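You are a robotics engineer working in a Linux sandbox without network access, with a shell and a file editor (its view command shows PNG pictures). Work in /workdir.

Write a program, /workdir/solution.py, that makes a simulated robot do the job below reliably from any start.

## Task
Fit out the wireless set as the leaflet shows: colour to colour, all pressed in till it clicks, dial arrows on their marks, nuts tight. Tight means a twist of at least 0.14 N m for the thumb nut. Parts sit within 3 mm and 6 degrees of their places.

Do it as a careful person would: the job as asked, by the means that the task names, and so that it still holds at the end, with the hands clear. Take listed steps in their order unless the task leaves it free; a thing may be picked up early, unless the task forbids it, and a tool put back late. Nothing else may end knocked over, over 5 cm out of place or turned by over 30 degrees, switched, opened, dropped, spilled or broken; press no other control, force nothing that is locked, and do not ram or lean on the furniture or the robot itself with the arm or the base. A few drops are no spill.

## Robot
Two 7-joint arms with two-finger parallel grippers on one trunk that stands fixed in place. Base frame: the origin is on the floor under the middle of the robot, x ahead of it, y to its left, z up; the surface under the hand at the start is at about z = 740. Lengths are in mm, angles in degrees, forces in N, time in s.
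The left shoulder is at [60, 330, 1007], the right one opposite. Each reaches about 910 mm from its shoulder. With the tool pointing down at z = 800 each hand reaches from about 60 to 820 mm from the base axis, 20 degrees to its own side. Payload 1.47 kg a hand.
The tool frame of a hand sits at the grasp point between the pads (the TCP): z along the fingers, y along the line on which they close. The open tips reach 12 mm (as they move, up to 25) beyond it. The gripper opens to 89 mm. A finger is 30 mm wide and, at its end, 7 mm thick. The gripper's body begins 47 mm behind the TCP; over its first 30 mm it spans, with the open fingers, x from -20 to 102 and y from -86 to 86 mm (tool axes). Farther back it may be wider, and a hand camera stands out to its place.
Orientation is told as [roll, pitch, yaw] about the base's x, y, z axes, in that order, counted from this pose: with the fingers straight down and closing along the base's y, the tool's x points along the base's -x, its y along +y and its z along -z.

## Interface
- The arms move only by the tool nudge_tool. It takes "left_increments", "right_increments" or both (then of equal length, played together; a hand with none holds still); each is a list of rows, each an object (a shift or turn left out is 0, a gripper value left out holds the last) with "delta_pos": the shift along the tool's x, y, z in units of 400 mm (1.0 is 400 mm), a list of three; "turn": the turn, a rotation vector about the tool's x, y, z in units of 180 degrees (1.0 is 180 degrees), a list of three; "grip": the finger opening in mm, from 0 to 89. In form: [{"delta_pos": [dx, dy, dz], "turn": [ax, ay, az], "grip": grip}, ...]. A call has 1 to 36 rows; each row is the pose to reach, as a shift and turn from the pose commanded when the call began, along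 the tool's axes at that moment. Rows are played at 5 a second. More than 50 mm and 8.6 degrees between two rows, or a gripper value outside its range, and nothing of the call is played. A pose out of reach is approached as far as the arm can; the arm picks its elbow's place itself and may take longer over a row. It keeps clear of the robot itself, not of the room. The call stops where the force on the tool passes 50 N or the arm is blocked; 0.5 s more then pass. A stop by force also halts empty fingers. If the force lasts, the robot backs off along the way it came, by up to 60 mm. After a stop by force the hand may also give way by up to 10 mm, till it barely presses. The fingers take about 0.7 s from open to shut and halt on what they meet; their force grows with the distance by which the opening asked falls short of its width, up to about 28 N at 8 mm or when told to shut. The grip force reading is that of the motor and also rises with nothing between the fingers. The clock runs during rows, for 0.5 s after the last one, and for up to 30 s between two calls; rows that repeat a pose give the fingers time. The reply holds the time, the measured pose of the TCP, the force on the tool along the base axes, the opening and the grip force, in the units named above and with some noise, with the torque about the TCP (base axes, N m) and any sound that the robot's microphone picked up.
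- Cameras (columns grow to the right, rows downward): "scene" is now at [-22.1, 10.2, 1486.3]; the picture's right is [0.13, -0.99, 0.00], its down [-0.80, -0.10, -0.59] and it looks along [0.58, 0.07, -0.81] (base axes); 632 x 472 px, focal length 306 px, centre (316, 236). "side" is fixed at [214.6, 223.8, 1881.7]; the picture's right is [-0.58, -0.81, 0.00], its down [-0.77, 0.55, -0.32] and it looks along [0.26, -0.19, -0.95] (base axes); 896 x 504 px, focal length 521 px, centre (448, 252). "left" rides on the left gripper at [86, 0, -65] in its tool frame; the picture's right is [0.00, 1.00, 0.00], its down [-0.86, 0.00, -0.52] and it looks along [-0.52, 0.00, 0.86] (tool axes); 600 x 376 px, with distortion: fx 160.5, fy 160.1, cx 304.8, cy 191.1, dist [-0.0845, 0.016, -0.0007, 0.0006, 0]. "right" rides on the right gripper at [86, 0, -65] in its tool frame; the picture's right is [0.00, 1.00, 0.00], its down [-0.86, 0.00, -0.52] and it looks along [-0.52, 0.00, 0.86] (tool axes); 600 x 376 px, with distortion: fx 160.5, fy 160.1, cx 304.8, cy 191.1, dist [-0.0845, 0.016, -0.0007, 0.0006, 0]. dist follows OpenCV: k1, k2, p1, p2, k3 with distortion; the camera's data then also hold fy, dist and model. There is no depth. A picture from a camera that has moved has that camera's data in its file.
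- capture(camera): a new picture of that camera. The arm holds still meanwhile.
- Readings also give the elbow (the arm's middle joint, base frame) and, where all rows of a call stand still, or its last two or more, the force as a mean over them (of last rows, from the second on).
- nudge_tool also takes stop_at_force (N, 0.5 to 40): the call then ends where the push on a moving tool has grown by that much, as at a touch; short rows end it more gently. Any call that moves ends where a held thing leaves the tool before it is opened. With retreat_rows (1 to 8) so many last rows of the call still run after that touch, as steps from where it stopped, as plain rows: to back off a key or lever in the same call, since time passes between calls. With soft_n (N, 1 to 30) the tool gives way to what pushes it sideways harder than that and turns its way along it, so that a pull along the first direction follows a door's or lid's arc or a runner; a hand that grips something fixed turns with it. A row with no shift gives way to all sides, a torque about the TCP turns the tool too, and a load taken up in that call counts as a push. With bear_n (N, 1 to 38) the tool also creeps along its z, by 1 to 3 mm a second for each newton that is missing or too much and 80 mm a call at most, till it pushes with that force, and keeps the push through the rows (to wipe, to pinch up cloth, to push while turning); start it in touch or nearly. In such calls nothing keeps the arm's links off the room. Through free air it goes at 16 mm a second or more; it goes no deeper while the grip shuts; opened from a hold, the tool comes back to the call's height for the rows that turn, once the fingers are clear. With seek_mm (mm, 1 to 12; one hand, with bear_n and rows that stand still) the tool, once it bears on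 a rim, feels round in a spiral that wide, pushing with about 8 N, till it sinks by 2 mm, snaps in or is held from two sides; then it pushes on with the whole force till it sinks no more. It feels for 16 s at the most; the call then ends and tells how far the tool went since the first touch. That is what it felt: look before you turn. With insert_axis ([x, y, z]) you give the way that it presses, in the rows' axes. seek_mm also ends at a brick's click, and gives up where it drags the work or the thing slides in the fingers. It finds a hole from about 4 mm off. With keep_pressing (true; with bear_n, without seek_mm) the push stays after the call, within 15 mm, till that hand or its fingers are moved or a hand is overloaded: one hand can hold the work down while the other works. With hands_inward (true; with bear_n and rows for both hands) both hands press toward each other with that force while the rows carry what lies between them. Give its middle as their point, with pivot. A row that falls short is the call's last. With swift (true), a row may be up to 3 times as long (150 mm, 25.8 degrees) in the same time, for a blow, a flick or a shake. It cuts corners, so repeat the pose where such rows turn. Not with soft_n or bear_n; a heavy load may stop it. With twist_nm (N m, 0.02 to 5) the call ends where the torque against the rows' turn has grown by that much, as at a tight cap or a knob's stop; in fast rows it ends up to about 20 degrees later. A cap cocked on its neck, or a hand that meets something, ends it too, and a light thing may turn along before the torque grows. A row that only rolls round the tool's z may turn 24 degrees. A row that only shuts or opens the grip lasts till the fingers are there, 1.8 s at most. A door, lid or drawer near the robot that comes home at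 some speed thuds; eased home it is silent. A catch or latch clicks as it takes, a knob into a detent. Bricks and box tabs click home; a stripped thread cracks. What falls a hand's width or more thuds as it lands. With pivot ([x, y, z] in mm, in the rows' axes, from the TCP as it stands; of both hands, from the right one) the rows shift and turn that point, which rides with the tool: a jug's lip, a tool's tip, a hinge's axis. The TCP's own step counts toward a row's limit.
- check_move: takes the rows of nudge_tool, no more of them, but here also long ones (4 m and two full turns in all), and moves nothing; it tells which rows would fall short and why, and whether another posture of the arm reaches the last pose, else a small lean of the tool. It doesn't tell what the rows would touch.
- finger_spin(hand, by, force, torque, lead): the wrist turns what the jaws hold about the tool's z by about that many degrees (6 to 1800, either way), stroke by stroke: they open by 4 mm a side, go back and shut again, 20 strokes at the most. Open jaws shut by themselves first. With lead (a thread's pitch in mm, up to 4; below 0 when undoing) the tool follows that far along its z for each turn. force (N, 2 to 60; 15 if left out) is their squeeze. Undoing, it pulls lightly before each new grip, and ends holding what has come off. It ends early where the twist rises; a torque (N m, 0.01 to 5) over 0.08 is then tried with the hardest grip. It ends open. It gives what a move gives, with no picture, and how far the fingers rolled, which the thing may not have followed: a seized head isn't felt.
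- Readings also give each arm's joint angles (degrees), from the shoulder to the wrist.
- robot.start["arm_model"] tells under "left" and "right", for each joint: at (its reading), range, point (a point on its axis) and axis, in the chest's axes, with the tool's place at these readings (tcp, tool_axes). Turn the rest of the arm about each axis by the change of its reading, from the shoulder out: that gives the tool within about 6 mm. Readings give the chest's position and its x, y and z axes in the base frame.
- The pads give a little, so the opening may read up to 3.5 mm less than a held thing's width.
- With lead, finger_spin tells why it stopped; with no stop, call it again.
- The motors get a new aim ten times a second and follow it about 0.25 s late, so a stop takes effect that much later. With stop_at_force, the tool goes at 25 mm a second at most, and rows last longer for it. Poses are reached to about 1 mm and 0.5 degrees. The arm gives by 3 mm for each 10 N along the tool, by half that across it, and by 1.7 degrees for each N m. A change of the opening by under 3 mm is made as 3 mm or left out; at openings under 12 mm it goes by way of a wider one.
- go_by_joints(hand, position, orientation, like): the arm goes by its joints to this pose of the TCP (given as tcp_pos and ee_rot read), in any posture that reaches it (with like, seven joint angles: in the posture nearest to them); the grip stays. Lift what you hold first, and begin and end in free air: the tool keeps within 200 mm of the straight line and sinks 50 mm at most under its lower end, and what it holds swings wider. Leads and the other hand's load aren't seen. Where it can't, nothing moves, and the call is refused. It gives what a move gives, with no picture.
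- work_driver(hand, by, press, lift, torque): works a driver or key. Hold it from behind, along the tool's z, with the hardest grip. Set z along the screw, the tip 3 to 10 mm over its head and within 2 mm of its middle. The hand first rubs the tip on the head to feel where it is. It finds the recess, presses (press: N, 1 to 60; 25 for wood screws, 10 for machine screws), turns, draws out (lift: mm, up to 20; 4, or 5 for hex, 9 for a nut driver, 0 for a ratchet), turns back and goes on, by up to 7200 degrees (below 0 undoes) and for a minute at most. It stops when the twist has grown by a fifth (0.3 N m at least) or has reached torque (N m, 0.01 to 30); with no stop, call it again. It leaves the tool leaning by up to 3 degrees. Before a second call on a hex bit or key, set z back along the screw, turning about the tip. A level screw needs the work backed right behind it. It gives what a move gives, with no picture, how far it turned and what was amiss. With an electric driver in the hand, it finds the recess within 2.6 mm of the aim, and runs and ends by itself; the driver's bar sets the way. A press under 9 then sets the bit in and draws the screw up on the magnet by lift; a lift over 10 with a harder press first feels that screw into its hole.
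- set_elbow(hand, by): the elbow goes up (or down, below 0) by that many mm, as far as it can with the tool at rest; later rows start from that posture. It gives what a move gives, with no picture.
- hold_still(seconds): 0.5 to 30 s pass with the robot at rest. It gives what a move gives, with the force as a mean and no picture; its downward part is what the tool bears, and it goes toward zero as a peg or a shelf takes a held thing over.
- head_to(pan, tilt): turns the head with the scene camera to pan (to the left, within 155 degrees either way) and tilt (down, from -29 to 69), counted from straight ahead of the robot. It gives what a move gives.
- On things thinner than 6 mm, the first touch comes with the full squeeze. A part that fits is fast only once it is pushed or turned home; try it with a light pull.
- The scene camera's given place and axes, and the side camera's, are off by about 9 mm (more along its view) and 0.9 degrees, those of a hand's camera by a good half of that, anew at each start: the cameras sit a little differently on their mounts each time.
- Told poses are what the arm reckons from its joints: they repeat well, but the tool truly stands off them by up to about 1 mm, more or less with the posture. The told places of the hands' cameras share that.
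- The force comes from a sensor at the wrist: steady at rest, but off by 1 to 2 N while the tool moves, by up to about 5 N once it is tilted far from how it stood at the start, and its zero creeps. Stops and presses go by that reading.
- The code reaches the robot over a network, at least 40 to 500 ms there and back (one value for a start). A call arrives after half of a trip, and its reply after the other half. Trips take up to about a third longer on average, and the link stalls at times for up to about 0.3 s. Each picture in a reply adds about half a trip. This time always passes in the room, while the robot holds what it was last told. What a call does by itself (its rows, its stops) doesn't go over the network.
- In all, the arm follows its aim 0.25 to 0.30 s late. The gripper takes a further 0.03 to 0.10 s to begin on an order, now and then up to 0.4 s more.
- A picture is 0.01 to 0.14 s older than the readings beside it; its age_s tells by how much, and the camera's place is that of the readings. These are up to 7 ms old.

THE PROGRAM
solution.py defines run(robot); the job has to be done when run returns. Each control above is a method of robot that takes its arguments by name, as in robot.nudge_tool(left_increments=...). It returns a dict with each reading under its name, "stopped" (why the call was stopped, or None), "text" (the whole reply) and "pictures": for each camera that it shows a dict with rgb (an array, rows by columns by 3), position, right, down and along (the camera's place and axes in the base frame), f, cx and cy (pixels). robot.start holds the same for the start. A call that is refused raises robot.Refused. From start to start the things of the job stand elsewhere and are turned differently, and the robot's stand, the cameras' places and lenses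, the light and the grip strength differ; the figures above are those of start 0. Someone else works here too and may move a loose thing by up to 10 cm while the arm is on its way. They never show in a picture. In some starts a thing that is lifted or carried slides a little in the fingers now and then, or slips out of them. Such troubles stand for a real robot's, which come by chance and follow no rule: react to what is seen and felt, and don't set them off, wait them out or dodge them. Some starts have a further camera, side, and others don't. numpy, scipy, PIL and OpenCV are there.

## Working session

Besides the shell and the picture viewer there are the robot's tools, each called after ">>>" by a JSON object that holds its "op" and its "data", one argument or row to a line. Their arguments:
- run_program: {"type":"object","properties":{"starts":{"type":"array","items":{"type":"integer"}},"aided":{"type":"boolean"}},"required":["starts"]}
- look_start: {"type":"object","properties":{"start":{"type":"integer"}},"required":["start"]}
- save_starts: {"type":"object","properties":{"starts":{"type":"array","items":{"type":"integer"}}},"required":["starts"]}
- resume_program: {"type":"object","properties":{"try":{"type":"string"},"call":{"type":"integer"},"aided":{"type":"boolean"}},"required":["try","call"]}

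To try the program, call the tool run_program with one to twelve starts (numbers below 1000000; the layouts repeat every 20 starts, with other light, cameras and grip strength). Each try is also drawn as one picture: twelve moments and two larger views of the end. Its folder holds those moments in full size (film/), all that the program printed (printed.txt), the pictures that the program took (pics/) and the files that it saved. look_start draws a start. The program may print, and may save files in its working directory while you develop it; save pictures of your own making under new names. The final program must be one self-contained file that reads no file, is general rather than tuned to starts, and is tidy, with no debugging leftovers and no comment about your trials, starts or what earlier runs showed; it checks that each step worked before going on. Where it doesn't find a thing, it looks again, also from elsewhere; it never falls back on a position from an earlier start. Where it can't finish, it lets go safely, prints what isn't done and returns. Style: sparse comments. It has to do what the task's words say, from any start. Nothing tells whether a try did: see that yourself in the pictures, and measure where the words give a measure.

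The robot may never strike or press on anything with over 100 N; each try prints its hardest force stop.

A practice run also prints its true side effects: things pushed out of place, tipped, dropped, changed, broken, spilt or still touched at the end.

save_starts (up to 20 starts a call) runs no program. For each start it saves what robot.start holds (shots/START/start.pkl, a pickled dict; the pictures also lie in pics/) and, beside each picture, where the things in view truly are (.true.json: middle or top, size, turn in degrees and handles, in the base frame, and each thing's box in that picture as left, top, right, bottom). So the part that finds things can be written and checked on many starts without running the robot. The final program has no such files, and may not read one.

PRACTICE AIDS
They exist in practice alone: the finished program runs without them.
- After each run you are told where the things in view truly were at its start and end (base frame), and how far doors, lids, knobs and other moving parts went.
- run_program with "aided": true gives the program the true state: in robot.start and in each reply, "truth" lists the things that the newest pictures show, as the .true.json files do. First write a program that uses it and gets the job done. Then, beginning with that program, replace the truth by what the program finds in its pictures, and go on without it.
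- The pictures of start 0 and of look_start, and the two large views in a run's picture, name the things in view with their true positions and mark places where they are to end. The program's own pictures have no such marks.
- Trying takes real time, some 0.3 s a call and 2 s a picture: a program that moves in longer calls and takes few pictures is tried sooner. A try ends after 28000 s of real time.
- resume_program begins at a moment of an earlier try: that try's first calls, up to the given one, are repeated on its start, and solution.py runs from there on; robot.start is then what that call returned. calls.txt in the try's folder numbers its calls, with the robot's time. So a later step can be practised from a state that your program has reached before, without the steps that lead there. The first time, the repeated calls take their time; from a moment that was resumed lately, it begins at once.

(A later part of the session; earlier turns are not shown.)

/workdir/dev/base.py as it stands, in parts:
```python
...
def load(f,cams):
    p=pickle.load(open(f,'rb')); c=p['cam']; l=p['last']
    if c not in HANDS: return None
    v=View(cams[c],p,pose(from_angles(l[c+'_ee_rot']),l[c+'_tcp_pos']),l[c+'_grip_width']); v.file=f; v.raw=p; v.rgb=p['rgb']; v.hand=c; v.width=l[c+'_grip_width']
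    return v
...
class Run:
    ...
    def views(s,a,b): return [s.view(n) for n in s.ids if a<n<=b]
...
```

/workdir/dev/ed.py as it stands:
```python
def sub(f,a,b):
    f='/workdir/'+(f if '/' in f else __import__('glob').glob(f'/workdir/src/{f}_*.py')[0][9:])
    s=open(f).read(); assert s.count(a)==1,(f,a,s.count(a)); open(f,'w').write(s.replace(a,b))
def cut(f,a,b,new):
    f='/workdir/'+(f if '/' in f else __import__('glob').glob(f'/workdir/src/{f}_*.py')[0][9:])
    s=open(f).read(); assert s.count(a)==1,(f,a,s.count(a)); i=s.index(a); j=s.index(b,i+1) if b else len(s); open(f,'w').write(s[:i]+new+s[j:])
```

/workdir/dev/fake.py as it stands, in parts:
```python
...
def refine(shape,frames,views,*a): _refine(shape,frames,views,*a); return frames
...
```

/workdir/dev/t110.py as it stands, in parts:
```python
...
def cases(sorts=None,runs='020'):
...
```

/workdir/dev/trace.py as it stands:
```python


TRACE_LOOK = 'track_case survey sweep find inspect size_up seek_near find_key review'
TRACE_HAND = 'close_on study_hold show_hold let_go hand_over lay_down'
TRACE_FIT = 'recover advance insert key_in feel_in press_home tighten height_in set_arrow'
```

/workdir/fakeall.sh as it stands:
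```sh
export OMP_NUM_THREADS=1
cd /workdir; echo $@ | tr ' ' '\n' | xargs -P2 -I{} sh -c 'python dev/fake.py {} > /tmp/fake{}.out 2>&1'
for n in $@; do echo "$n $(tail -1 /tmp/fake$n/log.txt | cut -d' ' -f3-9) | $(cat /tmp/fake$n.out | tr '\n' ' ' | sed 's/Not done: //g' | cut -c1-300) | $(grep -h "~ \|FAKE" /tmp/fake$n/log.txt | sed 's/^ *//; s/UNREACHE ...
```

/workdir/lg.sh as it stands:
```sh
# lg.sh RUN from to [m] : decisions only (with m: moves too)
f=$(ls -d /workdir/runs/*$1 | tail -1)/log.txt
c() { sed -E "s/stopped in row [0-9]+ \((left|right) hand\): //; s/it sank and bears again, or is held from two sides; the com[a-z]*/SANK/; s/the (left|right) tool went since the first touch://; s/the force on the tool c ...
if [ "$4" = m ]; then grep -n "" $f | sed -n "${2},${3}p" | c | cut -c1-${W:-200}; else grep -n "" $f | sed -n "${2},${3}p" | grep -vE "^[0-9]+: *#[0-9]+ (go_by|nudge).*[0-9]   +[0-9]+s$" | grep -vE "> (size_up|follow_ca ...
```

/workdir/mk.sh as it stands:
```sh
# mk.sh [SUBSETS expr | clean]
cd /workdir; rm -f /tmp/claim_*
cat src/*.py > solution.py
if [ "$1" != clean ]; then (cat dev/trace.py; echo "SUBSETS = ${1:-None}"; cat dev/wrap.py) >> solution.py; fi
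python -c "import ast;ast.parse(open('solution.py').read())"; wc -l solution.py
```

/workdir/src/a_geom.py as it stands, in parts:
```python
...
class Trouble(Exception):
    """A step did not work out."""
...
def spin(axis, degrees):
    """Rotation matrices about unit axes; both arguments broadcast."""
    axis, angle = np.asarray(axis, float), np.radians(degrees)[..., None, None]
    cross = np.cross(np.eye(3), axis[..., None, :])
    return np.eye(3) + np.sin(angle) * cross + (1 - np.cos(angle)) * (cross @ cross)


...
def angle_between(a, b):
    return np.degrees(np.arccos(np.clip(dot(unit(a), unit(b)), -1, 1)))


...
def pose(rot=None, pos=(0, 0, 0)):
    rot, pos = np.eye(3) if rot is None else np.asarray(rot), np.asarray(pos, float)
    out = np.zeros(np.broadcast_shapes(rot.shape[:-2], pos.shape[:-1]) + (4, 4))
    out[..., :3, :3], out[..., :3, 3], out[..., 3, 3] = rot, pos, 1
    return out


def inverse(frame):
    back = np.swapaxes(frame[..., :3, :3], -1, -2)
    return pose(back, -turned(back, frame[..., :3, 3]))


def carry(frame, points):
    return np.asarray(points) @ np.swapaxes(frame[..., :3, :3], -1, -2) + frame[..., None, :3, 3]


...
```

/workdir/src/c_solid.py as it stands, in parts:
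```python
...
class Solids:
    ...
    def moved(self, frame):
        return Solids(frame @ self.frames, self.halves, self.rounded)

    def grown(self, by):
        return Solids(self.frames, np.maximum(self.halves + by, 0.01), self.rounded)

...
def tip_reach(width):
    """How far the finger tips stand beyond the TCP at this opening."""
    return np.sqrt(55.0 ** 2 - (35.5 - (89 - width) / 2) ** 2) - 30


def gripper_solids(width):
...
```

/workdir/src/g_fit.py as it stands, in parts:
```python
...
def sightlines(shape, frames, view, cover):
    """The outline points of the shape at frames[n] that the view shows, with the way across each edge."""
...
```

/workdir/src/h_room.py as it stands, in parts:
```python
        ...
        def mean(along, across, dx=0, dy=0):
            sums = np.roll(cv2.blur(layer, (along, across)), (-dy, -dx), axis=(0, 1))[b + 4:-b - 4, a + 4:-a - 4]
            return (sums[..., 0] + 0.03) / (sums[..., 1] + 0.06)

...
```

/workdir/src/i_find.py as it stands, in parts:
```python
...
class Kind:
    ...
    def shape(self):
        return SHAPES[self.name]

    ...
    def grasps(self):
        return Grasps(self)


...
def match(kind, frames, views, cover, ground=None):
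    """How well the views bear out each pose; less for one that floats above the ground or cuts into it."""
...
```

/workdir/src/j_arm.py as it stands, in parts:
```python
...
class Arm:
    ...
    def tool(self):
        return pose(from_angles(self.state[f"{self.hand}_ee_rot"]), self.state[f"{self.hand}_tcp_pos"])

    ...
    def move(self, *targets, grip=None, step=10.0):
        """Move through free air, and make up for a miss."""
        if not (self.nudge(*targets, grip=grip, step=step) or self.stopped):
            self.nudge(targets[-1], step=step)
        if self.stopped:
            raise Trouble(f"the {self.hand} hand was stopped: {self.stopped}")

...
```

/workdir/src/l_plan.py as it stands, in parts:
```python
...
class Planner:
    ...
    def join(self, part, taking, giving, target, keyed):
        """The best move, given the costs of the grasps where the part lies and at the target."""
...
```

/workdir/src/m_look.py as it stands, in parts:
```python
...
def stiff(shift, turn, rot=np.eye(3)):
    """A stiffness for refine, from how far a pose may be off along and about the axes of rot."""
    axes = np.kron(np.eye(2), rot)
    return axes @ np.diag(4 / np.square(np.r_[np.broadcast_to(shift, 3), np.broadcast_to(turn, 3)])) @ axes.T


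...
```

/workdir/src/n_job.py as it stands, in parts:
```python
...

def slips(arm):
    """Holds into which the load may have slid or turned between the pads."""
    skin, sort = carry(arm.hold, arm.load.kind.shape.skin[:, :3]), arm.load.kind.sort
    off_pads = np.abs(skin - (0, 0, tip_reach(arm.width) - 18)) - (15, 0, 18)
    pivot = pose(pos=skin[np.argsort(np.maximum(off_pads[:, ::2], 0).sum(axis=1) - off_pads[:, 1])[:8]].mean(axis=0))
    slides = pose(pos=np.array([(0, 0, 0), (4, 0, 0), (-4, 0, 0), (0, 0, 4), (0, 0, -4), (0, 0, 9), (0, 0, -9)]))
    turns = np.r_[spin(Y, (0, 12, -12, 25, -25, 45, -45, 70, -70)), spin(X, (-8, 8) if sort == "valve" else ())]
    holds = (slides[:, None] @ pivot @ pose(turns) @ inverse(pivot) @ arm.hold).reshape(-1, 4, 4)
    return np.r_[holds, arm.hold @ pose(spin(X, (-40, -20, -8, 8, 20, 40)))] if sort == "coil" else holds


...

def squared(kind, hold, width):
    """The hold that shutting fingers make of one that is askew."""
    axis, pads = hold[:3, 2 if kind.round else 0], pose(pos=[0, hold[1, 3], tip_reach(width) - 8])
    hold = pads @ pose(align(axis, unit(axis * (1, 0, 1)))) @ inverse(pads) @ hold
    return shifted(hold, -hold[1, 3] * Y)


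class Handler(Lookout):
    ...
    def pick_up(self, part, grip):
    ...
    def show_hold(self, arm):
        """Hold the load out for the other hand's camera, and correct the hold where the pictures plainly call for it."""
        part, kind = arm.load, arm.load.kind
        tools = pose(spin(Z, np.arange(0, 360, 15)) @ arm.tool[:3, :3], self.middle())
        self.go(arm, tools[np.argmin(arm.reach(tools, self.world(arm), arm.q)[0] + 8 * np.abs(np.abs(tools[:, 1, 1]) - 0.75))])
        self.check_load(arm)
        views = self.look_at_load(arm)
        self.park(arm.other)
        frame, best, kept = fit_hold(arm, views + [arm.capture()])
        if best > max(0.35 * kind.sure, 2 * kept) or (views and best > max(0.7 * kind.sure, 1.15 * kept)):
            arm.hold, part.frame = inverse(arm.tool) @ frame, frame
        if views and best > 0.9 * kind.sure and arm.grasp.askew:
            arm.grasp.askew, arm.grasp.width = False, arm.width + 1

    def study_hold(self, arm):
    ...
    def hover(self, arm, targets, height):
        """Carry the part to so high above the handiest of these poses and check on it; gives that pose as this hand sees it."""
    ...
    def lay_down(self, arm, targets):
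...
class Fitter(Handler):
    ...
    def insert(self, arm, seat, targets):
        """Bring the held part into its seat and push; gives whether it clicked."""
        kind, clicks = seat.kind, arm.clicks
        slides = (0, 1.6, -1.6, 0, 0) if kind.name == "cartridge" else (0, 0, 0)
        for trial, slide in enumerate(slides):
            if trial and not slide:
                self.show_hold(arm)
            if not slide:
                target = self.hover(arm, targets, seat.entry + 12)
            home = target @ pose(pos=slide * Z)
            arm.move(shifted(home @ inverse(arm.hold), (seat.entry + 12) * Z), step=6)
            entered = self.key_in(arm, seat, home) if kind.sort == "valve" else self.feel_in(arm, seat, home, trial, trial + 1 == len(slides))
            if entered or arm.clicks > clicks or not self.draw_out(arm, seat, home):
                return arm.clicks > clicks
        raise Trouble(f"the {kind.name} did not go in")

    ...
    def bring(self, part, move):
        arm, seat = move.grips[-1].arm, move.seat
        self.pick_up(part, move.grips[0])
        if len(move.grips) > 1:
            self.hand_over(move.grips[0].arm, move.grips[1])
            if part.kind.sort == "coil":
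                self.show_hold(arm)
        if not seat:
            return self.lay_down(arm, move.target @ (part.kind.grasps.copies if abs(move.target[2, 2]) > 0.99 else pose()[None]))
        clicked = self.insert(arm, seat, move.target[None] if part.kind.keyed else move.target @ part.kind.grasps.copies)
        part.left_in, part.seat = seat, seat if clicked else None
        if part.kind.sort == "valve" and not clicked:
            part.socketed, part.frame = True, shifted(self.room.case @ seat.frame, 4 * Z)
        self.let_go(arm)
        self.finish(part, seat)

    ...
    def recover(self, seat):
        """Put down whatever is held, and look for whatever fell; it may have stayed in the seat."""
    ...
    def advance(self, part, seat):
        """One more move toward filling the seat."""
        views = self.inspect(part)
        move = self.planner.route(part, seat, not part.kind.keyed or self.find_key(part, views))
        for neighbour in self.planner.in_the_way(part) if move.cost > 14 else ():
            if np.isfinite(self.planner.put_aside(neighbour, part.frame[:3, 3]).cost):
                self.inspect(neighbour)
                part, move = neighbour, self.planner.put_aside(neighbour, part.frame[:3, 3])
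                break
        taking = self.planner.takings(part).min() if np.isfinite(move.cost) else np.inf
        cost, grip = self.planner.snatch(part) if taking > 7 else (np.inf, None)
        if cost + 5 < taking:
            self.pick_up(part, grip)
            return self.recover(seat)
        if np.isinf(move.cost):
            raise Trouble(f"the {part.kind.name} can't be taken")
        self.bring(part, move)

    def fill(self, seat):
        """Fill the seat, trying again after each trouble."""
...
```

```bash
cd /workdir && (time python dev/t110.py plug knob nut dial cartridge link valve) > /tmp/before.txt 2>&1; cat > /tmp/e2.py <<'EOF'
exec(open('/workdir/dev/ed.py').read())
cut('n', 'def slips(arm):', 'def squared(', '''def slips(kind, hold, width):
    """Holds into which a part may have slid or turned between the pads."""
    skin = carry(hold, kind.shape.skin[:, :3])
    off_pads = np.abs(skin - (0, 0, tip_reach(width) - 18)) - (15, 0, 18)
    pivot = pose(pos=skin[np.argsort(np.maximum(off_pads[:, ::2], 0).sum(axis=1) - off_pads[:, 1])[:8]].mean(axis=0))
    slides = pose(pos=np.array([(0, 0, 0), (4, 0, 0), (-4, 0, 0), (0, 0, 4), (0, 0, -4), (0, 0, 9), (0, 0, -9)]))
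    turns = np.r_[spin(Y, (0, 12, -12, 25, -25, 45, -45, 70, -70)), spin(X, (-8, 8) if kind.sort == "valve" else ())]
    holds = (slides[:, None] @ pivot @ pose(turns) @ inverse(pivot) @ hold).reshape(-1, 4, 4)
    return np.r_[holds, hold @ pose(spin(X, (-40, -20, -8, 8, 20, 40)))] if kind.sort == "coil" else holds


def fit_hold(arm, views):
    """The held part's pose as the views show it, its match, and the match of the pose in which it is taken to be."""
    kind, cover, best = arm.load.kind, gripper_solids(arm.width).grown(0.5).moved(arm.tool), arm.tool @ arm.hold
    frames = refine(kind.shape, best[None], views, (2, 1.5, 1), cover, stiff(0.4, 0.5))
    for _ in views[:2]:
        starts = arm.tool @ slips(kind, inverse(arm.tool) @ best, arm.width)
        frames = np.r_[frames, refine(kind.shape, starts, views, (4, 3, 2, 1.5, 1), cover, stiff((2, 0.5, 2), (0.5, 4, 0.5), arm.tool[:3, :3]))]
        scores = match(kind, frames, views, cover)
        shown = scores * sum(np.bincount(sightlines(kind.shape, frames, view, cover)[0], minlength=len(frames)) for view in views)
        scores *= (shown / (shown.max() + 1e-6)) ** 0.25 if len(views) > 1 else 1
        best = frames[scores.argmax()]
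    return best, scores.max(), scores[0]


''')
EOF
python /tmp/e2.py; (time python dev/t110.py plug knob nut dial cartridge link valve) > /tmp/after.txt 2>&1; python dev/t110.py coil | awk '{ if ($13>1.7 || $14>2) print }' ; paste <(cut -c1-80 /tmp/before.txt) <(cut -d'|' -f2- /tmp/after.txt) | awk '{print}' | wc -l; python - <<'EOF'
a=open('/tmp/before.txt').read().splitlines(); b=open('/tmp/after.txt').read().splitlines()
import re
for x,y in zip(a,b):
    if 'belief' not in x: continue
    r=float(y.split()[-1])
    if r>1.14: print(x.replace('belief err','B').replace('fit err','F').replace('moved','m'), '  ==>', y.split('|',1)[1].replace('fit err','F').replace('moved','m'))
EOF
```

```text
924 1125 cream coil   w19 belief err 4.6 7 | fit err 2.2 1 | moved 3.9 10 best 1.27 ratio 1.76
925 712 green coil   w19 belief err 1.8 0 | fit err 1.8 0 | moved 2.2 0 best 1.50 ratio 1.17
937 1227 cream coil   w19 belief err 7.0 9 | fit err 2.4 3 | moved 3.2 6 best 1.20 ratio 1.25
83
923 368 red plug     w38 B 3.3 1 | F 1.2 1 | m 4.0 0 best 1.21 ratio 1.35   ==>  F 1.8 1 | m 4.7 0 best 1.23 ratio 1.38
923 422 red plug     w13 B 6.5 17 | F 1.2 2 | m 7.0 23 best 0.93 ratio 2.40   ==>  F 2.2 1 | m 7.6 19 best 1.00 ratio 2.65
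923 519 yellow plug  w13 B 6.2 28 | F 0.5 4 | m 5.9 24 best 0.77 ratio 2.82   ==>  F 0.5 4 | m 6.2 24 best 0.77 ratio 2.85
923 618 blue plug    w14 B 6.2 36 | F 0.9 4 | m 6.5 41 best 0.98 ratio 3.06   ==>  F 1.0 1 | m 6.6 39 best 0.99 ratio 3.09
923 653 blue plug    w14 B 5.0 1 | F 1.2 1 | m 4.0 0 best 1.11 ratio 1.68   ==>  F 0.6 1 | m 4.4 0 best 1.12 ratio 1.71
923 667 blue plug    w14 B 1.2 2 | F 2.7 0 | m 1.5 2 best 0.97 ratio 1.14   ==>  F 1.7 0 | m 0.8 2 best 1.03 ratio 1.22
923 1127 blue valve   w43 B nan nan | F nan nan | m 1.6 1 best 1.18 ratio 1.14   ==>  F nan nan | m 2.0 3 best 1.22 ratio 1.19
924 334 red plug     w13 B 2.2 1 | F 2.8 1 | m 2.7 1 best 1.08 ratio 1.73   ==>  F 2.8 1 | m 2.8 1 best 1.10 ratio 1.77
924 363 red plug     w13 B 13.9 45 | F 1.4 3 | m 12.4 48 best 1.12 ratio 13.84   ==>  F 1.4 3 | m 12.4 48 best 1.12 ratio 13.84
924 380 red plug     w13 B 2.0 3 | F 0.9 1 | m 1.3 2 best 1.07 ratio 1.17   ==>  F 1.1 1 | m 1.2 2 best 1.08 ratio 1.18
924 405 red plug     w13 B 3.5 3 | F 0.6 4 | m 3.2 1 best 1.01 ratio 1.92   ==>  F 0.6 4 | m 3.2 1 best 1.01 ratio 1.92
924 484 yellow plug  w13 B 1.0 0 | F 1.6 1 | m 1.0 1 best 0.99 ratio 1.05   ==>  F 1.9 1 | m 1.4 1 best 1.05 ratio 1.15
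924 568 yellow plug  w14 B 7.9 26 | F 1.3 0 | m 8.0 26 best 0.97 ratio 3.28   ==>  F 1.3 0 | m 8.0 26 best 0.97 ratio 3.28
924 694 blue plug    w13 B 12.7 17 | F 12.3 50 | m 9.4 69 best 0.57 ratio 2.21   ==>  F 9.2 36 | m 8.5 55 best 0.66 ratio 2.57
924 708 blue plug    w13 B 13.3 86 | F 13.3 41 | m 7.3 44 best 0.55 ratio 1.18   ==>  F 11.7 4 | m 16.0 90 best 0.76 ratio 1.68
924 725 blue plug    w13 B 14.3 84 | F 12.5 14 | m 12.9 70 best 0.63 ratio 1.42   ==>  F 12.1 10 | m 17.3 94 best 0.77 ratio 1.78
924 740 blue plug    w13 B 13.6 86 | F 11.2 72 | m 2.9 13 best 0.55 ratio 1.40   ==>  F 11.4 1 | m 15.8 84 best 0.69 ratio 1.75
924 758 blue plug    w13 B 13.7 86 | F 12.0 40 | m 3.1 47 best 0.57 ratio 1.49   ==>  F 1.4 3 | m 11.7 90 best 0.90 ratio 2.73
924 787 blue plug    w13 B 12.5 87 | F 9.4 74 | m 3.4 13 best 0.58 ratio 1.40   ==>  F 1.0 0 | m 11.2 86 best 1.06 ratio 2.76
925 325 red plug     w14 B 5.2 10 | F 0.5 0 | m 5.5 11 best 1.02 ratio 3.42   ==>  F 0.5 0 | m 5.5 11 best 1.02 ratio 3.42
925 381 yellow plug  w13 B 1.0 0 | F 0.5 1 | m 1.2 1 best 1.26 ratio 1.21   ==>  F 0.8 1 | m 1.5 1 best 1.26 ratio 1.22
925 403 yellow plug  w14 B 4.5 21 | F 16.7 22 | m 15.1 45 best 0.41 ratio 3.30   ==>  F 17.8 33 | m 15.8 56 best 0.46 ratio 3.85
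925 416 yellow plug  w14 B 17.4 22 | F 18.8 32 | m 1.7 10 best 0.40 ratio 1.30   ==>  F 18.8 32 | m 1.7 10 best 0.40 ratio 1.30
925 431 yellow plug  w14 B 15.8 66 | F 1.1 3 | m 14.0 69 best 1.08 ratio 4.18   ==>  F 1.0 1 | m 14.1 68 best 1.12 ratio 4.41
925 538 blue plug    w13 B 1.2 0 | F 0.9 2 | m 1.8 2 best 1.06 ratio 1.28   ==>  F 0.9 2 | m 1.8 2 best 1.06 ratio 1.28
925 574 blue plug    w13 B 6.8 23 | F 0.7 1 | m 6.7 25 best 0.77 ratio 3.16   ==>  F 1.2 3 | m 7.6 26 best 0.79 ratio 3.31
925 1760 orange valve w43 B nan nan | F nan nan | m 2.5 0 best 1.12 ratio 1.27   ==>  F nan nan | m 2.5 0 best 1.14 ratio 1.30
937 167 knob         w24 B 1.2 1 | F 2.6 47 | m 2.7 46 best 0.87 ratio 1.14   ==>  F 4.5 35 | m 3.9 34 best 0.88 ratio 1.17
937 189 knob         w24 B 1.0 1 | F 3.4 7 | m 3.7 8 best 1.00 ratio 1.21   ==>  F 3.8 11 | m 4.1 12 best 1.02 ratio 1.26
937 259 red plug     w13 B 6.8 25 | F 2.1 2 | m 5.2 27 best 1.09 ratio 2.54   ==>  F 2.3 0 | m 5.4 25 best 1.13 ratio 2.67
937 321 yellow plug  w13 B 0.5 0 | F 3.7 8 | m 3.1 8 best 0.99 ratio 1.36   ==>  F 3.7 8 | m 3.1 8 best 0.99 ratio 1.36
937 345 yellow plug  w14 B 3.6 6 | F 3.3 13 | m 0.5 23 best 0.80 ratio 1.42   ==>  F 3.3 12 | m 0.6 22 best 0.85 ratio 1.51
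937 373 yellow plug  w14 B 16.4 78 | F 1.1 8 | m 15.0 70 best 0.75 ratio 4.60   ==>  F 0.8 1 | m 15.9 79 best 0.82 ratio 5.16
937 398 yellow plug  w14 B 0.9 9 | F 1.4 2 | m 1.9 11 best 0.78 ratio 2.17   ==>  F 1.4 2 | m 1.9 11 best 0.77 ratio 2.17
937 466 blue plug    w13 B 4.2 29 | F 1.2 2 | m 5.1 29 best 1.26 ratio 2.77   ==>  F 1.2 2 | m 5.1 29 best 1.25 ratio 2.77
937 576 blue plug    w13 B 1.7 1 | F 1.5 5 | m 0.8 4 best 0.90 ratio 1.04   ==>  F 0.9 1 | m 0.8 1 best 0.98 ratio 1.17
937 863 blue plug    w14 B 1.1 0 | F 1.5 0 | m 1.8 0 best 1.07 ratio 1.19   ==>  F 1.7 1 | m 1.5 1 best 1.09 ratio 1.21
937 1399 silver valve w44 B nan nan | F nan nan | m 2.5 4 best 1.08 ratio 1.53   ==>  F nan nan | m 2.4 4 best 1.09 ratio 1.55
937 1532 orange valve w43 B nan nan | F nan nan | m 3.5 2 best 0.97 ratio 1.25   ==>  F nan nan | m 3.5 2 best 0.97 ratio 1.25
```

```bash
cd /workdir && sed -n 10,36p src/n_job.py && grep -n "pops\|gap_spheres\|check_beside" src/*.py
```

```text
def slips(kind, hold, width):
    """Holds into which a part may have slid or turned between the pads."""
    skin = carry(hold, kind.shape.skin[:, :3])
    off_pads = np.abs(skin - (0, 0, tip_reach(width) - 18)) - (15, 0, 18)
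    pivot = pose(pos=skin[np.argsort(np.maximum(off_pads[:, ::2], 0).sum(axis=1) - off_pads[:, 1])[:8]].mean(axis=0))
    slides = pose(pos=np.array([(0, 0, 0), (4, 0, 0), (-4, 0, 0), (0, 0, 4), (0, 0, -4), (0, 0, 9), (0, 0, -9)]))
    turns = np.r_[spin(Y, (0, 12, -12, 25, -25, 45, -45, 70, -70)), spin(X, (-8, 8) if kind.sort == "valve" else ())]
    holds = (slides[:, None] @ pivot @ pose(turns) @ inverse(pivot) @ hold).reshape(-1, 4, 4)
    return np.r_[holds, hold @ pose(spin(X, (-40, -20, -8, 8, 20, 40)))] if kind.sort == "coil" else holds


def fit_hold(arm, views):
    """The held part's pose as the views show it, its match, and the match of the pose in which it is taken to be."""
    kind, cover, best = arm.load.kind, gripper_solids(arm.width).grown(0.5).moved(arm.tool), arm.tool @ arm.hold
    frames = refine(kind.shape, best[None], views, (2, 1.5, 1), cover, stiff(0.4, 0.5))
    for _ in views[:2]:
        starts = arm.tool @ slips(kind, inverse(arm.tool) @ best, arm.width)
        frames = np.r_[frames, refine(kind.shape, starts, views, (4, 3, 2, 1.5, 1), cover, stiff((2, 0.5, 2), (0.5, 4, 0.5), arm.tool[:3, :3]))]
        scores = match(kind, frames, views, cover)
        shown = scores * sum(np.bincount(sightlines(kind.shape, frames, view, cover)[0], minlength=len(frames)) for view in views)
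        scores *= (shown / (shown.max() + 1e-6)) ** 0.25 if len(views) > 1 else 1
        best = frames[scores.argmax()]
    return best, scores.max(), scores[0]


src/j_arm.py:24:def gap_spheres(width):
src/j_arm.py:82:        self.state["pops"] += "pop" in heard
src/m_look.py:83:        self.state = dict(robot.start, clicks=0, pops=0)
src/n_job.py:185:            straddles = clearance(tools, gap_spheres(arm.width), self.planner.ground()) < 0
src/n_job.py:496:    def check_beside(self, seat):
src/n_job.py:506:            pops = self.state["pops"]
src/n_job.py:509:            if self.state["pops"] > pops:
src/n_job.py:510:                self.check_beside(seat)
```

```bash
cd /workdir && sed -i 's/for _ in views\[:2\]:/for _ in views[:3]:/' src/n_job.py && (time python dev/t110.py plug knob nut dial cartridge link valve) > /tmp/after3.txt 2>&1; python - <<'EOF'
b=open('/tmp/after3.txt').read().splitlines()
import collections
c=collections.Counter()
for y in b:
    if 'belief' not in y: print(y); continue
    w=y.split(); best=float(w[-3]); c[y[8:22].split()[-2] if False else [s for s in ('plug','knob','nut','dial','cartridge','link','valve') if s in y][0]]+=1
    if best<0.86 or ('924 7' in y and 'plug' in y): print(y.replace('belief err','B').replace('fit err','F').replace('moved','m'))
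print(c)
EOF
```

```text
923 519 yellow plug  w13 B 6.2 28 | F 0.5 4 | m 6.2 24 best 0.77 ratio 2.85
923 535 yellow plug  w13 B 1.3 4 | F 0.9 2 | m 1.5 2 best 0.79 ratio 1.10
924 694 blue plug    w13 B 12.7 17 | F 2.0 4 | m 13.7 13 best 0.69 ratio 2.69
924 708 blue plug    w13 B 13.3 86 | F 11.6 4 | m 16.0 90 best 0.77 ratio 1.71
924 725 blue plug    w13 B 14.3 84 | F 11.7 10 | m 17.0 94 best 0.78 ratio 1.79
924 740 blue plug    w13 B 13.6 86 | F 12.0 11 | m 18.0 96 best 0.77 ratio 2.02
924 758 blue plug    w13 B 13.7 86 | F 1.4 3 | m 11.7 90 best 0.90 ratio 2.73
924 787 blue plug    w13 B 12.5 87 | F 0.9 1 | m 11.4 90 best 1.09 ratio 2.87
925 403 yellow plug  w14 B 4.5 21 | F 17.8 33 | m 15.8 56 best 0.46 ratio 3.85
925 416 yellow plug  w14 B 17.4 22 | F 18.8 32 | m 1.7 10 best 0.40 ratio 1.30
925 574 blue plug    w13 B 6.8 23 | F 3.6 15 | m 9.2 39 best 0.79 ratio 3.32
937 373 yellow plug  w14 B 16.4 78 | F 1.0 1 | m 15.1 80 best 0.83 ratio 5.24
937 398 yellow plug  w14 B 0.9 9 | F 1.4 2 | m 1.9 11 best 0.77 ratio 2.17

real	1m48.292s
user	3m7.618s
sys	0m2.623s
Counter({'plug': 54, 'valve': 12, 'knob': 4, 'cartridge': 3, 'link': 2, 'nut': 2, 'dial': 2})
```

```bash
cd /workdir && sed -i 's/for _ in views\[:3\]:/for _ in views[:2]:/' src/n_job.py && cat > dev/t112.py <<'EOF'
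# valves: perturb the belief, refit
import sys; sorts=sys.argv[1:]; sys.argv=sys.argv[:1]
exec(open('/workdir/dev/t110.py').read())
for name,e,arm,views,t in cases(sorts):
    k=arm.load.kind; h0=arm.hold; f0=arm.tool@h0; out=[]
    p=pose(pos=[0,0,tip_reach(arm.width)-12])
    for P in (pose(),p@pose(spin(Y,6))@inverse(p),p@pose(spin(Y,-12))@inverse(p),pose(pos=[0,0,5]),p@pose(spin(X,7))@inverse(p)):
        arm.hold=P@h0; arm.load.frame=arm.tool@arm.hold
        g,b,kept=fit_hold(arm,views)
        out.append('%.1f/%.0f b%.2f r%.2f'%(np.linalg.norm((g-f0)[:3,3]),angle_between(g[:3,2],f0[:3,2]),b/k.sure,b/max(kept,.01)))
    print(name,e['n0'],'%-12s'%k.name,len(views),' | '.join(out),flush=True)
EOF
time python dev/t112.py valve
```

```text
923 1127 blue valve   4 2.0/3 b1.22 r1.19 | 1.8/2 b1.22 r1.53 | 2.1/3 b1.20 r1.91 | 2.0/3 b1.23 r2.08 | 2.1/3 b1.21 r1.36
923 1175 blue valve   4 0.6/0 b1.28 r1.00 | 0.3/0 b1.28 r1.36 | 0.6/0 b1.29 r1.56 | 0.6/0 b1.28 r1.65 | 0.8/1 b1.27 r1.35
924 1223 blue valve   4 1.1/2 b1.38 r1.04 | 1.4/3 b1.40 r1.19 | 1.1/2 b1.38 r1.42 | 1.5/3 b1.40 r1.60 | 1.4/3 b1.36 r1.39
925 1599 silver valve 4 2.1/2 b1.26 r1.02 | 2.1/2 b1.26 r2.06 | 1.9/2 b1.27 r1.65 | 2.1/2 b1.26 r1.91 | 2.7/3 b1.23 r1.72
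925 1653 silver valve 4 0.8/0 b1.33 r1.01 | 1.4/2 b1.34 r1.55 | 1.4/1 b1.34 r2.29 | 1.9/3 b1.34 r1.46 | 0.7/1 b1.36 r1.79
925 1711 orange valve 4 2.0/1 b1.14 r1.13 | 2.0/1 b1.13 r1.54 | 1.6/1 b1.15 r2.42 | 1.9/2 b1.14 r1.54 | 1.6/2 b1.08 r1.36
925 1760 orange valve 4 2.5/0 b1.14 r1.30 | 2.5/0 b1.14 r1.94 | 2.4/0 b1.13 r1.81 | 2.5/0 b1.14 r2.03 | 2.6/1 b1.15 r1.57
937 1302 silver valve 4 1.1/0 b1.29 r1.03 | 2.2/2 b1.30 r1.36 | 1.1/0 b1.29 r2.11 | 1.5/1 b1.28 r1.31 | 3.5/7 b1.25 r1.57
937 1322 silver valve 4 1.4/2 b1.32 r1.12 | 3.2/7 b1.32 r1.44 | 1.4/3 b1.31 r2.47 | 1.4/2 b1.32 r1.35 | 1.9/4 b1.30 r2.28
937 1341 silver valve 4 3.7/7 b1.28 r1.03 | 2.2/5 b1.28 r1.38 | 2.1/5 b1.29 r2.24 | 1.6/4 b1.31 r1.33 | 4.1/8 b1.28 r2.09
937 1399 silver valve 4 2.4/4 b1.09 r1.55 | 1.8/5 b1.06 r2.13 | 1.7/4 b1.09 r1.33 | 2.4/4 b1.09 r2.05 | 1.6/4 b1.05 r1.82
937 1532 orange valve 4 3.5/2 b0.97 r1.25 | 4.0/2 b0.97 r1.34 | 4.3/2 b0.97 r1.81 | 2.9/1 b0.95 r1.29 | 4.3/2 b0.98 r1.70
real	1m39.999s
user	3m2.246s
sys	0m4.241s
```

```bash
cd /workdir && cat > /tmp/e3.py <<'EOF'
exec(open('/workdir/dev/ed.py').read())
sub('n', '''        if best > max(0.35 * kind.sure, 2 * kept) or (views and best > max(0.7 * kind.sure, 1.15 * kept)):
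            arm.hold, part.frame = inverse(arm.tool) @ frame, frame
        if views and best > 0.9 * kind.sure and arm.grasp.askew:
            arm.grasp.askew, arm.grasp.width = False, arm.width + 1
''', '''        plain = views and best > 0.72 * kind.sure
        if best > (kept * (1.15 if kind.sort == "coil" else 1.4) if plain else max(0.35 * kind.sure, 2 * kept)):
            arm.hold, part.frame = inverse(arm.tool) @ frame, frame
        if plain and best > 0.9 * kind.sure and arm.grasp.askew:
            arm.grasp.askew, arm.grasp.width = False, arm.width + 1
        if views and not plain and best > 1.25 * kept and kind.sort != "valve":
            arm.grasp.askew = True
''')
sub('n', '''                target = self.hover(arm, targets, seat.entry + 12)
''', '''                target = self.hover(arm, targets, seat.entry + 12)
            if arm.grasp.askew:
                raise Trouble(f"the {kind.name} sits askew in the fingers")
''')
sub('n', '''            if part.kind.sort == "coil":
                self.show_hold(arm)
        if not seat:
            return self.lay_down(arm, move.target @ (part.kind.grasps.copies if abs(move.target[2, 2]) > 0.99 else pose()[None]))
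''', '''        if not seat:
            return self.lay_down(arm, move.target @ (part.kind.grasps.copies if abs(move.target[2, 2]) > 0.99 else pose()[None]))
        if part.kind.sort == "coil":
            self.show_hold(arm)
''')
sub('n', '''            self.pick_up(part, grip)
            return self.recover(seat)
        if np.isinf(move.cost):
            raise Trouble(f"the {part.kind.name} can't be taken")
        self.bring(part, move)
''', '''            self.pick_up(part, grip)
        elif np.isfinite(move.cost):
            self.bring(part, move)
        else:
            raise Trouble(f"the {part.kind.name} can't be taken")
        self.recover(seat)
''')
EOF
python /tmp/e3.py; grep -c "> show_hold" runs/020*/log.txt; grep -h "! show_hold" runs/020*/log.txt runs/018*/log.txt | cut -c1-150 | sort | uniq -c; grep -n "hardest at 5[1-9]" runs/020_start923/log.txt | head -2 | cut -c1-250; cat lm.sh
```

```text
runs/020_start923/log.txt:27
runs/020_start924/log.txt:30
runs/020_start925/log.txt:28
runs/020_start937/log.txt:31
488:    #404 nudge r t=824 [562.3 310.2 842.7] [ -1.  63. -87.] F [-2.9 -1.   2.9] g 13.3  row 5 (right): the force on the tool passed its limit at 57 N (the rea ['stops so far: 1, the hardest at 57 N'] 3s
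489:    #405 nudge r t=825 [562.1 309.8 843.5] [ -0.  63. -87.] F [-1.3  2.5  3.9] g 13.3   ['stops so far: 1, the hardest at 57 N'] 1s
W=230 bash /workdir/lg.sh $1 $2 $3 m | grep -v "go_by\|STRAYED\|REFUSED\|> \(size_up\|fit_hold\|best_spin\|route\|let_go\|study\|find\|sweep\|review\|close_on\|inspect\|recover\|height_in\|press_home\|in_the_way\|put_aside\)\|< \(let_go\|study_hold\|find\|sweep\|recover\|review\|close_on\)" | sed "${4:-s/| T-off[^>]*>/>/g}; s/stopped in row [0-9]* ([a-z]* hand)://; s/row [0-9]* ([a-z]*)://; s/it sank and bears again, or is held from two sides/SANK/; s/\[stops so far[^]]*\]//; s/nudge //" | cut -c1-${C:-175}
```

```bash
cd /workdir && sed -n 470,500p runs/020_start923/log.txt | cut -c1-210; echo; grep -n "loose\|1322" runs/020_start937/printed.txt | head -3; python dev/sm.py 020 937 | cut -c1-220 | tail -22
```

```text
  #391 go_by l t=803 [ 486.9  159.  1111.3] [-60.   1.  89.] F [ 1.4  0.4 -0.6] g 88.7    2s
  #392 go_by l t=806 [ 330.2  439.4 1129.6] [ 0.  0. 60.] F [ 0.3 -0.1 -0.1] g 88.7    3s
  > fit_hold right <red plug [515.1  74.  986.1] z[ 34 -22  91] x-14 s=0.70 | T-off [-1.1  2.  -0.1] yaw=152.0 tilt=23> [v383 v387 v390 v393]
  < fit_hold [[514.6  74.7 986.9] z[ 33 -21  92] x-14 0.74 0.71] cpu 0.3
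 < show_hold  right <red plug [515.1  74.  986.1] z[ 34 -22  91] x-14 s=0.70 | T-off [-1.1  2.  -0.1] yaw=152.0 tilt=23> cpu 1.2
 INJECTED -20
 > insert right <red plug [515.1  74.  986.1] z[ 34 -22  91] x-14 s=0.70 | T-off [-1.1  2.  -0.1] yaw=152.0 tilt=23> seat red plug arr(24, 4, 4)
  #394 go_by r t=809 [564.4 307.1 884.1] [  0.  65. -88.] F [-1.2  0.4  1.5] g 13.6    3s
  #395 nudge r t=810 [564.4 307.4 870.2] [  0.  65. -88.] F [-1.1  0.7  1.8] g 13.6    2s
  #397 nudge r t=811 [564.3 307.5 869.9] [  0.  65. -88.] F [-1.2  0.6  1.5] g 13.6    1s
  > feel_in right <red plug [563.7 327.6 862.4] z[  0   0 100] x-57 s=0.70 | T-off [0.3 1.4 2.6] yaw=111.0 tilt=19> seat red plug [563.3 327.7 839.2] z[  0   0 100] x-57 0 False
   #398 nudge r t=812 [564.1 307.1 860.9] [  0.  65. -88.] F [-1.1  0.5  1.5] g 13.6    2s
   #399 nudge r t=816 [561.8 309.6 844.8] [ -1.  64. -87.] F [-1.5  0.2  3.1] g 13.6 {'bear_n': 12, 'seek_mm': 3} row 3 (right): it sank and bears again, or is held from two sides ['the right tool went since th
   > push 42 9
    #400 nudge r t=817 [561.9 309.6 844.7] [ -1.  64. -87.] F [-3.2 -2.2  7.9] g 13.6    2s
    #401 nudge r t=819 [561.9 309.8 844.6] [  0.  64. -86.] F [-1.8 -1.2 13.1] g 13.6    3s
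    #402 nudge r t=820 [562.  309.9 844.3] [ -1.  64. -87.] F [ 2.8  5.4 18.7] g 13.6    3s
    #403 nudge r t=822 [562.3 310.1 842.7] [ -0.  63. -86.] F [-5.4 -1.9 37.5] g 13.6    3s
    #404 nudge r t=824 [562.3 310.2 842.7] [ -1.  63. -87.] F [-2.9 -1.   2.9] g 13.3  row 5 (right): the force on the tool passed its limit at 57 N (the rea ['stops so far: 1, the hardest at 57 N'] 3s
    #405 nudge r t=825 [562.1 309.8 843.5] [ -0.  63. -87.] F [-1.3  2.5  3.9] g 13.3   ['stops so far: 1, the hardest at 57 N'] 1s
   < push 2.10 cpu 0.0
  < feel_in False right <red plug [560.8 329.6 835.4] z[  0   3 100] x-55 s=0.70 | T-off [0.2 2.4 4.6] yaw=111.0 tilt=19> cpu 0.0
  #406 nudge r t=826 [562.7 309.6 870.4] [ -0.  63. -87.] F [-1.5  0.3  1.4] g 13.3   ['stops so far: 1, the hardest at 57 N'] 3s
  > show_hold right <red plug [561.4 329.4 862.3] z[  0   3 100] x-55 s=0.70 | T-off [0.6 2.6 5.7] yaw=111.0 tilt=19>
   #407 go_by r t=828 [530.3  60.  989.9] [ -0.  63. -42.] F [-1.3 -0.8  2.2] g 13.3   ['stops so far: 1, the hardest at 57 N'] 3s
   #408 go_by l t=832 [458.5 144.1 984.7] [ 85.   0. 151.] F [-4.7  1.7 -5.1] g 88.7   ['stops so far: 1, the hardest at 57 N'] 4s
   #410 go_by l t=834 [490.8 201.2 910.6] [ 12.  19. 123.] F [-1.5  0.6 -0.9] g 88.7   ['stops so far: 1, the hardest at 57 N'] 2s
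   #411 go_by l t=836 [ 517.7  163.  1108.4] [-60.   1.  69.] F [ 0.3  1.1 -1.1] g 88.7   ['stops so far: 1, the hardest at 57 N'] 2s
   #412 go_by l t=838 [517.3 162.1 998.1] [-60.   0.  69.] F [ 0.4  0.9 -1.2] g 88.7   ['stops so far: 1, the hardest at 57 N'] 1s
   #414 go_by l t=841 [ 518.2  163.  1187.5] [-60.   0.  69.] F [ 0.2  0.9 -1. ] g 88.7   ['stops so far: 1, the hardest at 57 N'] 3s
   #415 go_by l t=844 [469.2 251.4 918.4] [ 46. -38. -19.] F [ 3.1 -1.2 -0.1] g 88.7   ['stops so far: 1, the hardest at 57 N'] 3s

937 redP:again@311; yellowP:h,again@467; blueP:again@577,again@625,notin@631,rest,miss@720,miss@750,rv,lost@846,lost@874,lost@904,rv,h; greenC:noroom@1101,rest,rest,rest,h; redC:loose@1322; creamC:h,again@1519; silverV:r
```

```bash
cd /workdir && C=230 bash lm.sh 020_start937 1300 1400 "s/xx//" | head -70
```

```text
1300:   #1059 r t=1741 [645.4 184.4 913.3] [3 43 -177] F [2.1 -6.2 8.5] g 18.9 {bear_n: 12, seek_mm: 3}  [ [6.5, 4.0, -1.0]]
1301:  < feel_in False right <red coil [657.8 183.5 881.5] z[0 3 100] x91 s=0.64 | T-off [6.2 -1.5 -11.5] yaw=-90.0 tilt=9>
1302:  #1060 r t=1742 [645.2 184.2 913.4] [2 43 -179] F [7.9 -0.9 -10.6] g 18.9
1303:  #1061 r t=1744 [643.7 183.5 913.9] [3 41 -177] F [8.4 1.6 -18 ] g 18.9
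1304: < insert False right <red coil [655.3 182.5 881.8] z[3 4 100] x91 s=0.64 | T-off [7.7 -0.5 -11.8] yaw=-89.0 tilt=10>
1306:  #1062 r t=1745 [642.9 183.7 914.7] [3 42 -177] F [0 1 0.4] g 32.4
1307:  #1063 r t=1747 [635.9 189.6 952.8] [2 42 -178] g 32.4
1308:  #1064 r t=1748 [616.2 185 957.6] [3 42 -176] g 32.4
1320: < height_in 
1321: ~ the red coil is not fast
1322:! advance TROUBLE the red coil is not fast
1325:> track_case
1331:< track_case 
1332:> advance <red coil [655.3 182.5 881.8] z[3 4 100] x91 s=0.64 | T-off [16.7 -0.5 -18.8] yaw=-86.0 tilt=4> seat red coil
1339:  < size_up False <red coil [655.3 182.5 881.8] z[3 4 100] x91 s=0.28 | T-off [16.7 -0.5 -18.8] yaw=-86.0 tilt=4>
1345:  < size_up True <red coil [664.4 180.4 863.5] z[0 0 100] x-88 s=0.34 | T-off [7.6 1.6 -0.5] yaw=-86.0 tilt=4>
1346: < inspect [v1087 v1090 v1092 v1095 v1098] <red coil [664.4 180.4 863.5] z[0 0 100] x-88 s=0.34 | T-off [7.6 1.6 -0.5] yaw=-86.0 tilt=4>
1348: < route move 1.4 [grip left w19 [-0 -0.1 38 ] z[0 0 -100] x90] -> [651.2 179.5 876.5] z[0 0 100] x-90 SEAT
1351:  #1101 l t=1813 [663.7 180.6 923.9] [-0 0 -178] g 38.9
1352:  #1102 l t=1815 [664.1 180.3 901.1] [-0 0 -178] g 38.9 {saf: 7}  
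1353:  #1103 l t=1816 [664.1 180.5 902.2] [-0 0 -178] g 19.1
1355: #1104 l t=1817 [663.8 180.5 913.7] [-0 0 -178] g 19.1
1356: #1105 l t=1818 [663.7 180.6 956.7] [-0 0 -178] g 19.1
1357: > insert left <red coil [663.8 180.7 918.7] z[0 0 100] x-88 s=0.34 | T-off [8.2 0.3 -0.7] yaw=-89.0 tilt=4> seat red coil arr(2, 4, 4)
1359:  #1107 l t=1820 [651.1 179.3 938.9] [-0 0 -180] g 19.1
1362:   < fit_hold [[666.5 178.9 917.5] z[-71 0 71] x-90 0.58 0.37]
1363:   > show_hold left <red coil [651.2 179.4 900.9] z[0 0 100] x-90 s=0.34 | T-off [7.8 -0.4 -1.9] yaw=-90.0 tilt=4>
1365:    #1110 r t=1824 [330.3 -440 1130.1] [0 0 30] g 88.8
1371:    ~ the way is too winding
1378:    < fit_hold [[535.3 54.3 963 ] z[4 -4 100] x-135 0.55 0.19]
1379:   < show_hold  left <red coil [535.3 54.3 963 ] z[4 -4 100] x-135 s=0.34 | T-off [0.7 -0.3 -12 ] yaw=-135.0 tilt=4>
1382:  #1126 l t=1853 [642 180 926.5] [0 3 -180] g 18.9
1383:  #1127 l t=1854 [642.2 179.9 926.9] [0 3 -180] g 18.9
1384:  > feel_in left <red coil [651.2 179.7 900.3] z[0 0 100] x-90 s=0.34 | T-off [1.8 0.3 -12.3] yaw=-90.0 tilt=1> seat red coil [650.6 179.6 876.5] z[0 0 100] x-90 0 False
1385:   #1128 l t=1855 [642 179.9 918.1] [0 3 -180] g 18.9
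1386:   #1129 l t=1858 [639.8 179.9 903.1] [-0 4 -180] g 18.9 {bear_n: 12, seek_mm: 3}  SANK [ [-1.8, -0.1, -9.6]]
1387:   > push 42 9
1388:    #1130 l t=1860 [640.1 179.9 903 ] [-0 4 -179] F [-2.9 1.4 7.7] g 18.9
1389:    #1131 l t=1861 [639.4 180.1 902.9] [-0 4 -180] F [-2.9 1 13.2] g 18.9
1390:    #1132 l t=1863 [639.6 179.8 902.7] [-1 4 -180] F [-1.2 0.8 20.6] g 18.9
1391:    #1133 l t=1864 [640.2 180.8 901.9] [0 3 -179] F [1.3 1 25.7] g 18.9 [heard: snap]
1392:    #1134 l t=1866 [640.3 180.8 901.9] [0 3 -179] F [-0.6 2.4 1 ] g 18.9
1393:   < push 1.20
1394:  < feel_in True left <red coil [649.3 180.7 875.3] z[0 0 100] x-89 s=0.34 | T-off [1.7 0.3 -12.3] yaw=-89.0 tilt=0>
1395: < insert True left <red coil [649.3 180.7 875.3] z[0 0 100] x-89 s=0.34 | T-off [1.7 0.3 -12.3] yaw=-89.0 tilt=0>
1397:  #1135 l t=1867 [640.4 179.7 901.7] [-0 4 -180] g 33.1
1398:  #1136 l t=1868 [640.2 179.7 911.8] [-0 4 -180] F [0.5 0 0 ] g 33.1
1399:  #1137 l t=1869 [637.8 179.9 951.4] [-0 4 -180] F [0.2 0.4 0 ] g 33.1
```

```bash
cd /workdir && bash fakeall.sh 2 9 2>&1 | tail -20 | cut -c1-200; bash mk.sh
```

```text
2 cpu 73 rss 195 t 1538.3557067480315 |  |  2 no clear way; 1 the way is too winding;
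9 cpu 77 rss 202 t 1647.3593905595526 |  |  3 FAKE ; 1 the left arm did not get there; 3 the way is too winding;
2745 solution.py
```

```bash
cd /workdir && cp -r src dev/src_bak10
```

```text
(no output)
```

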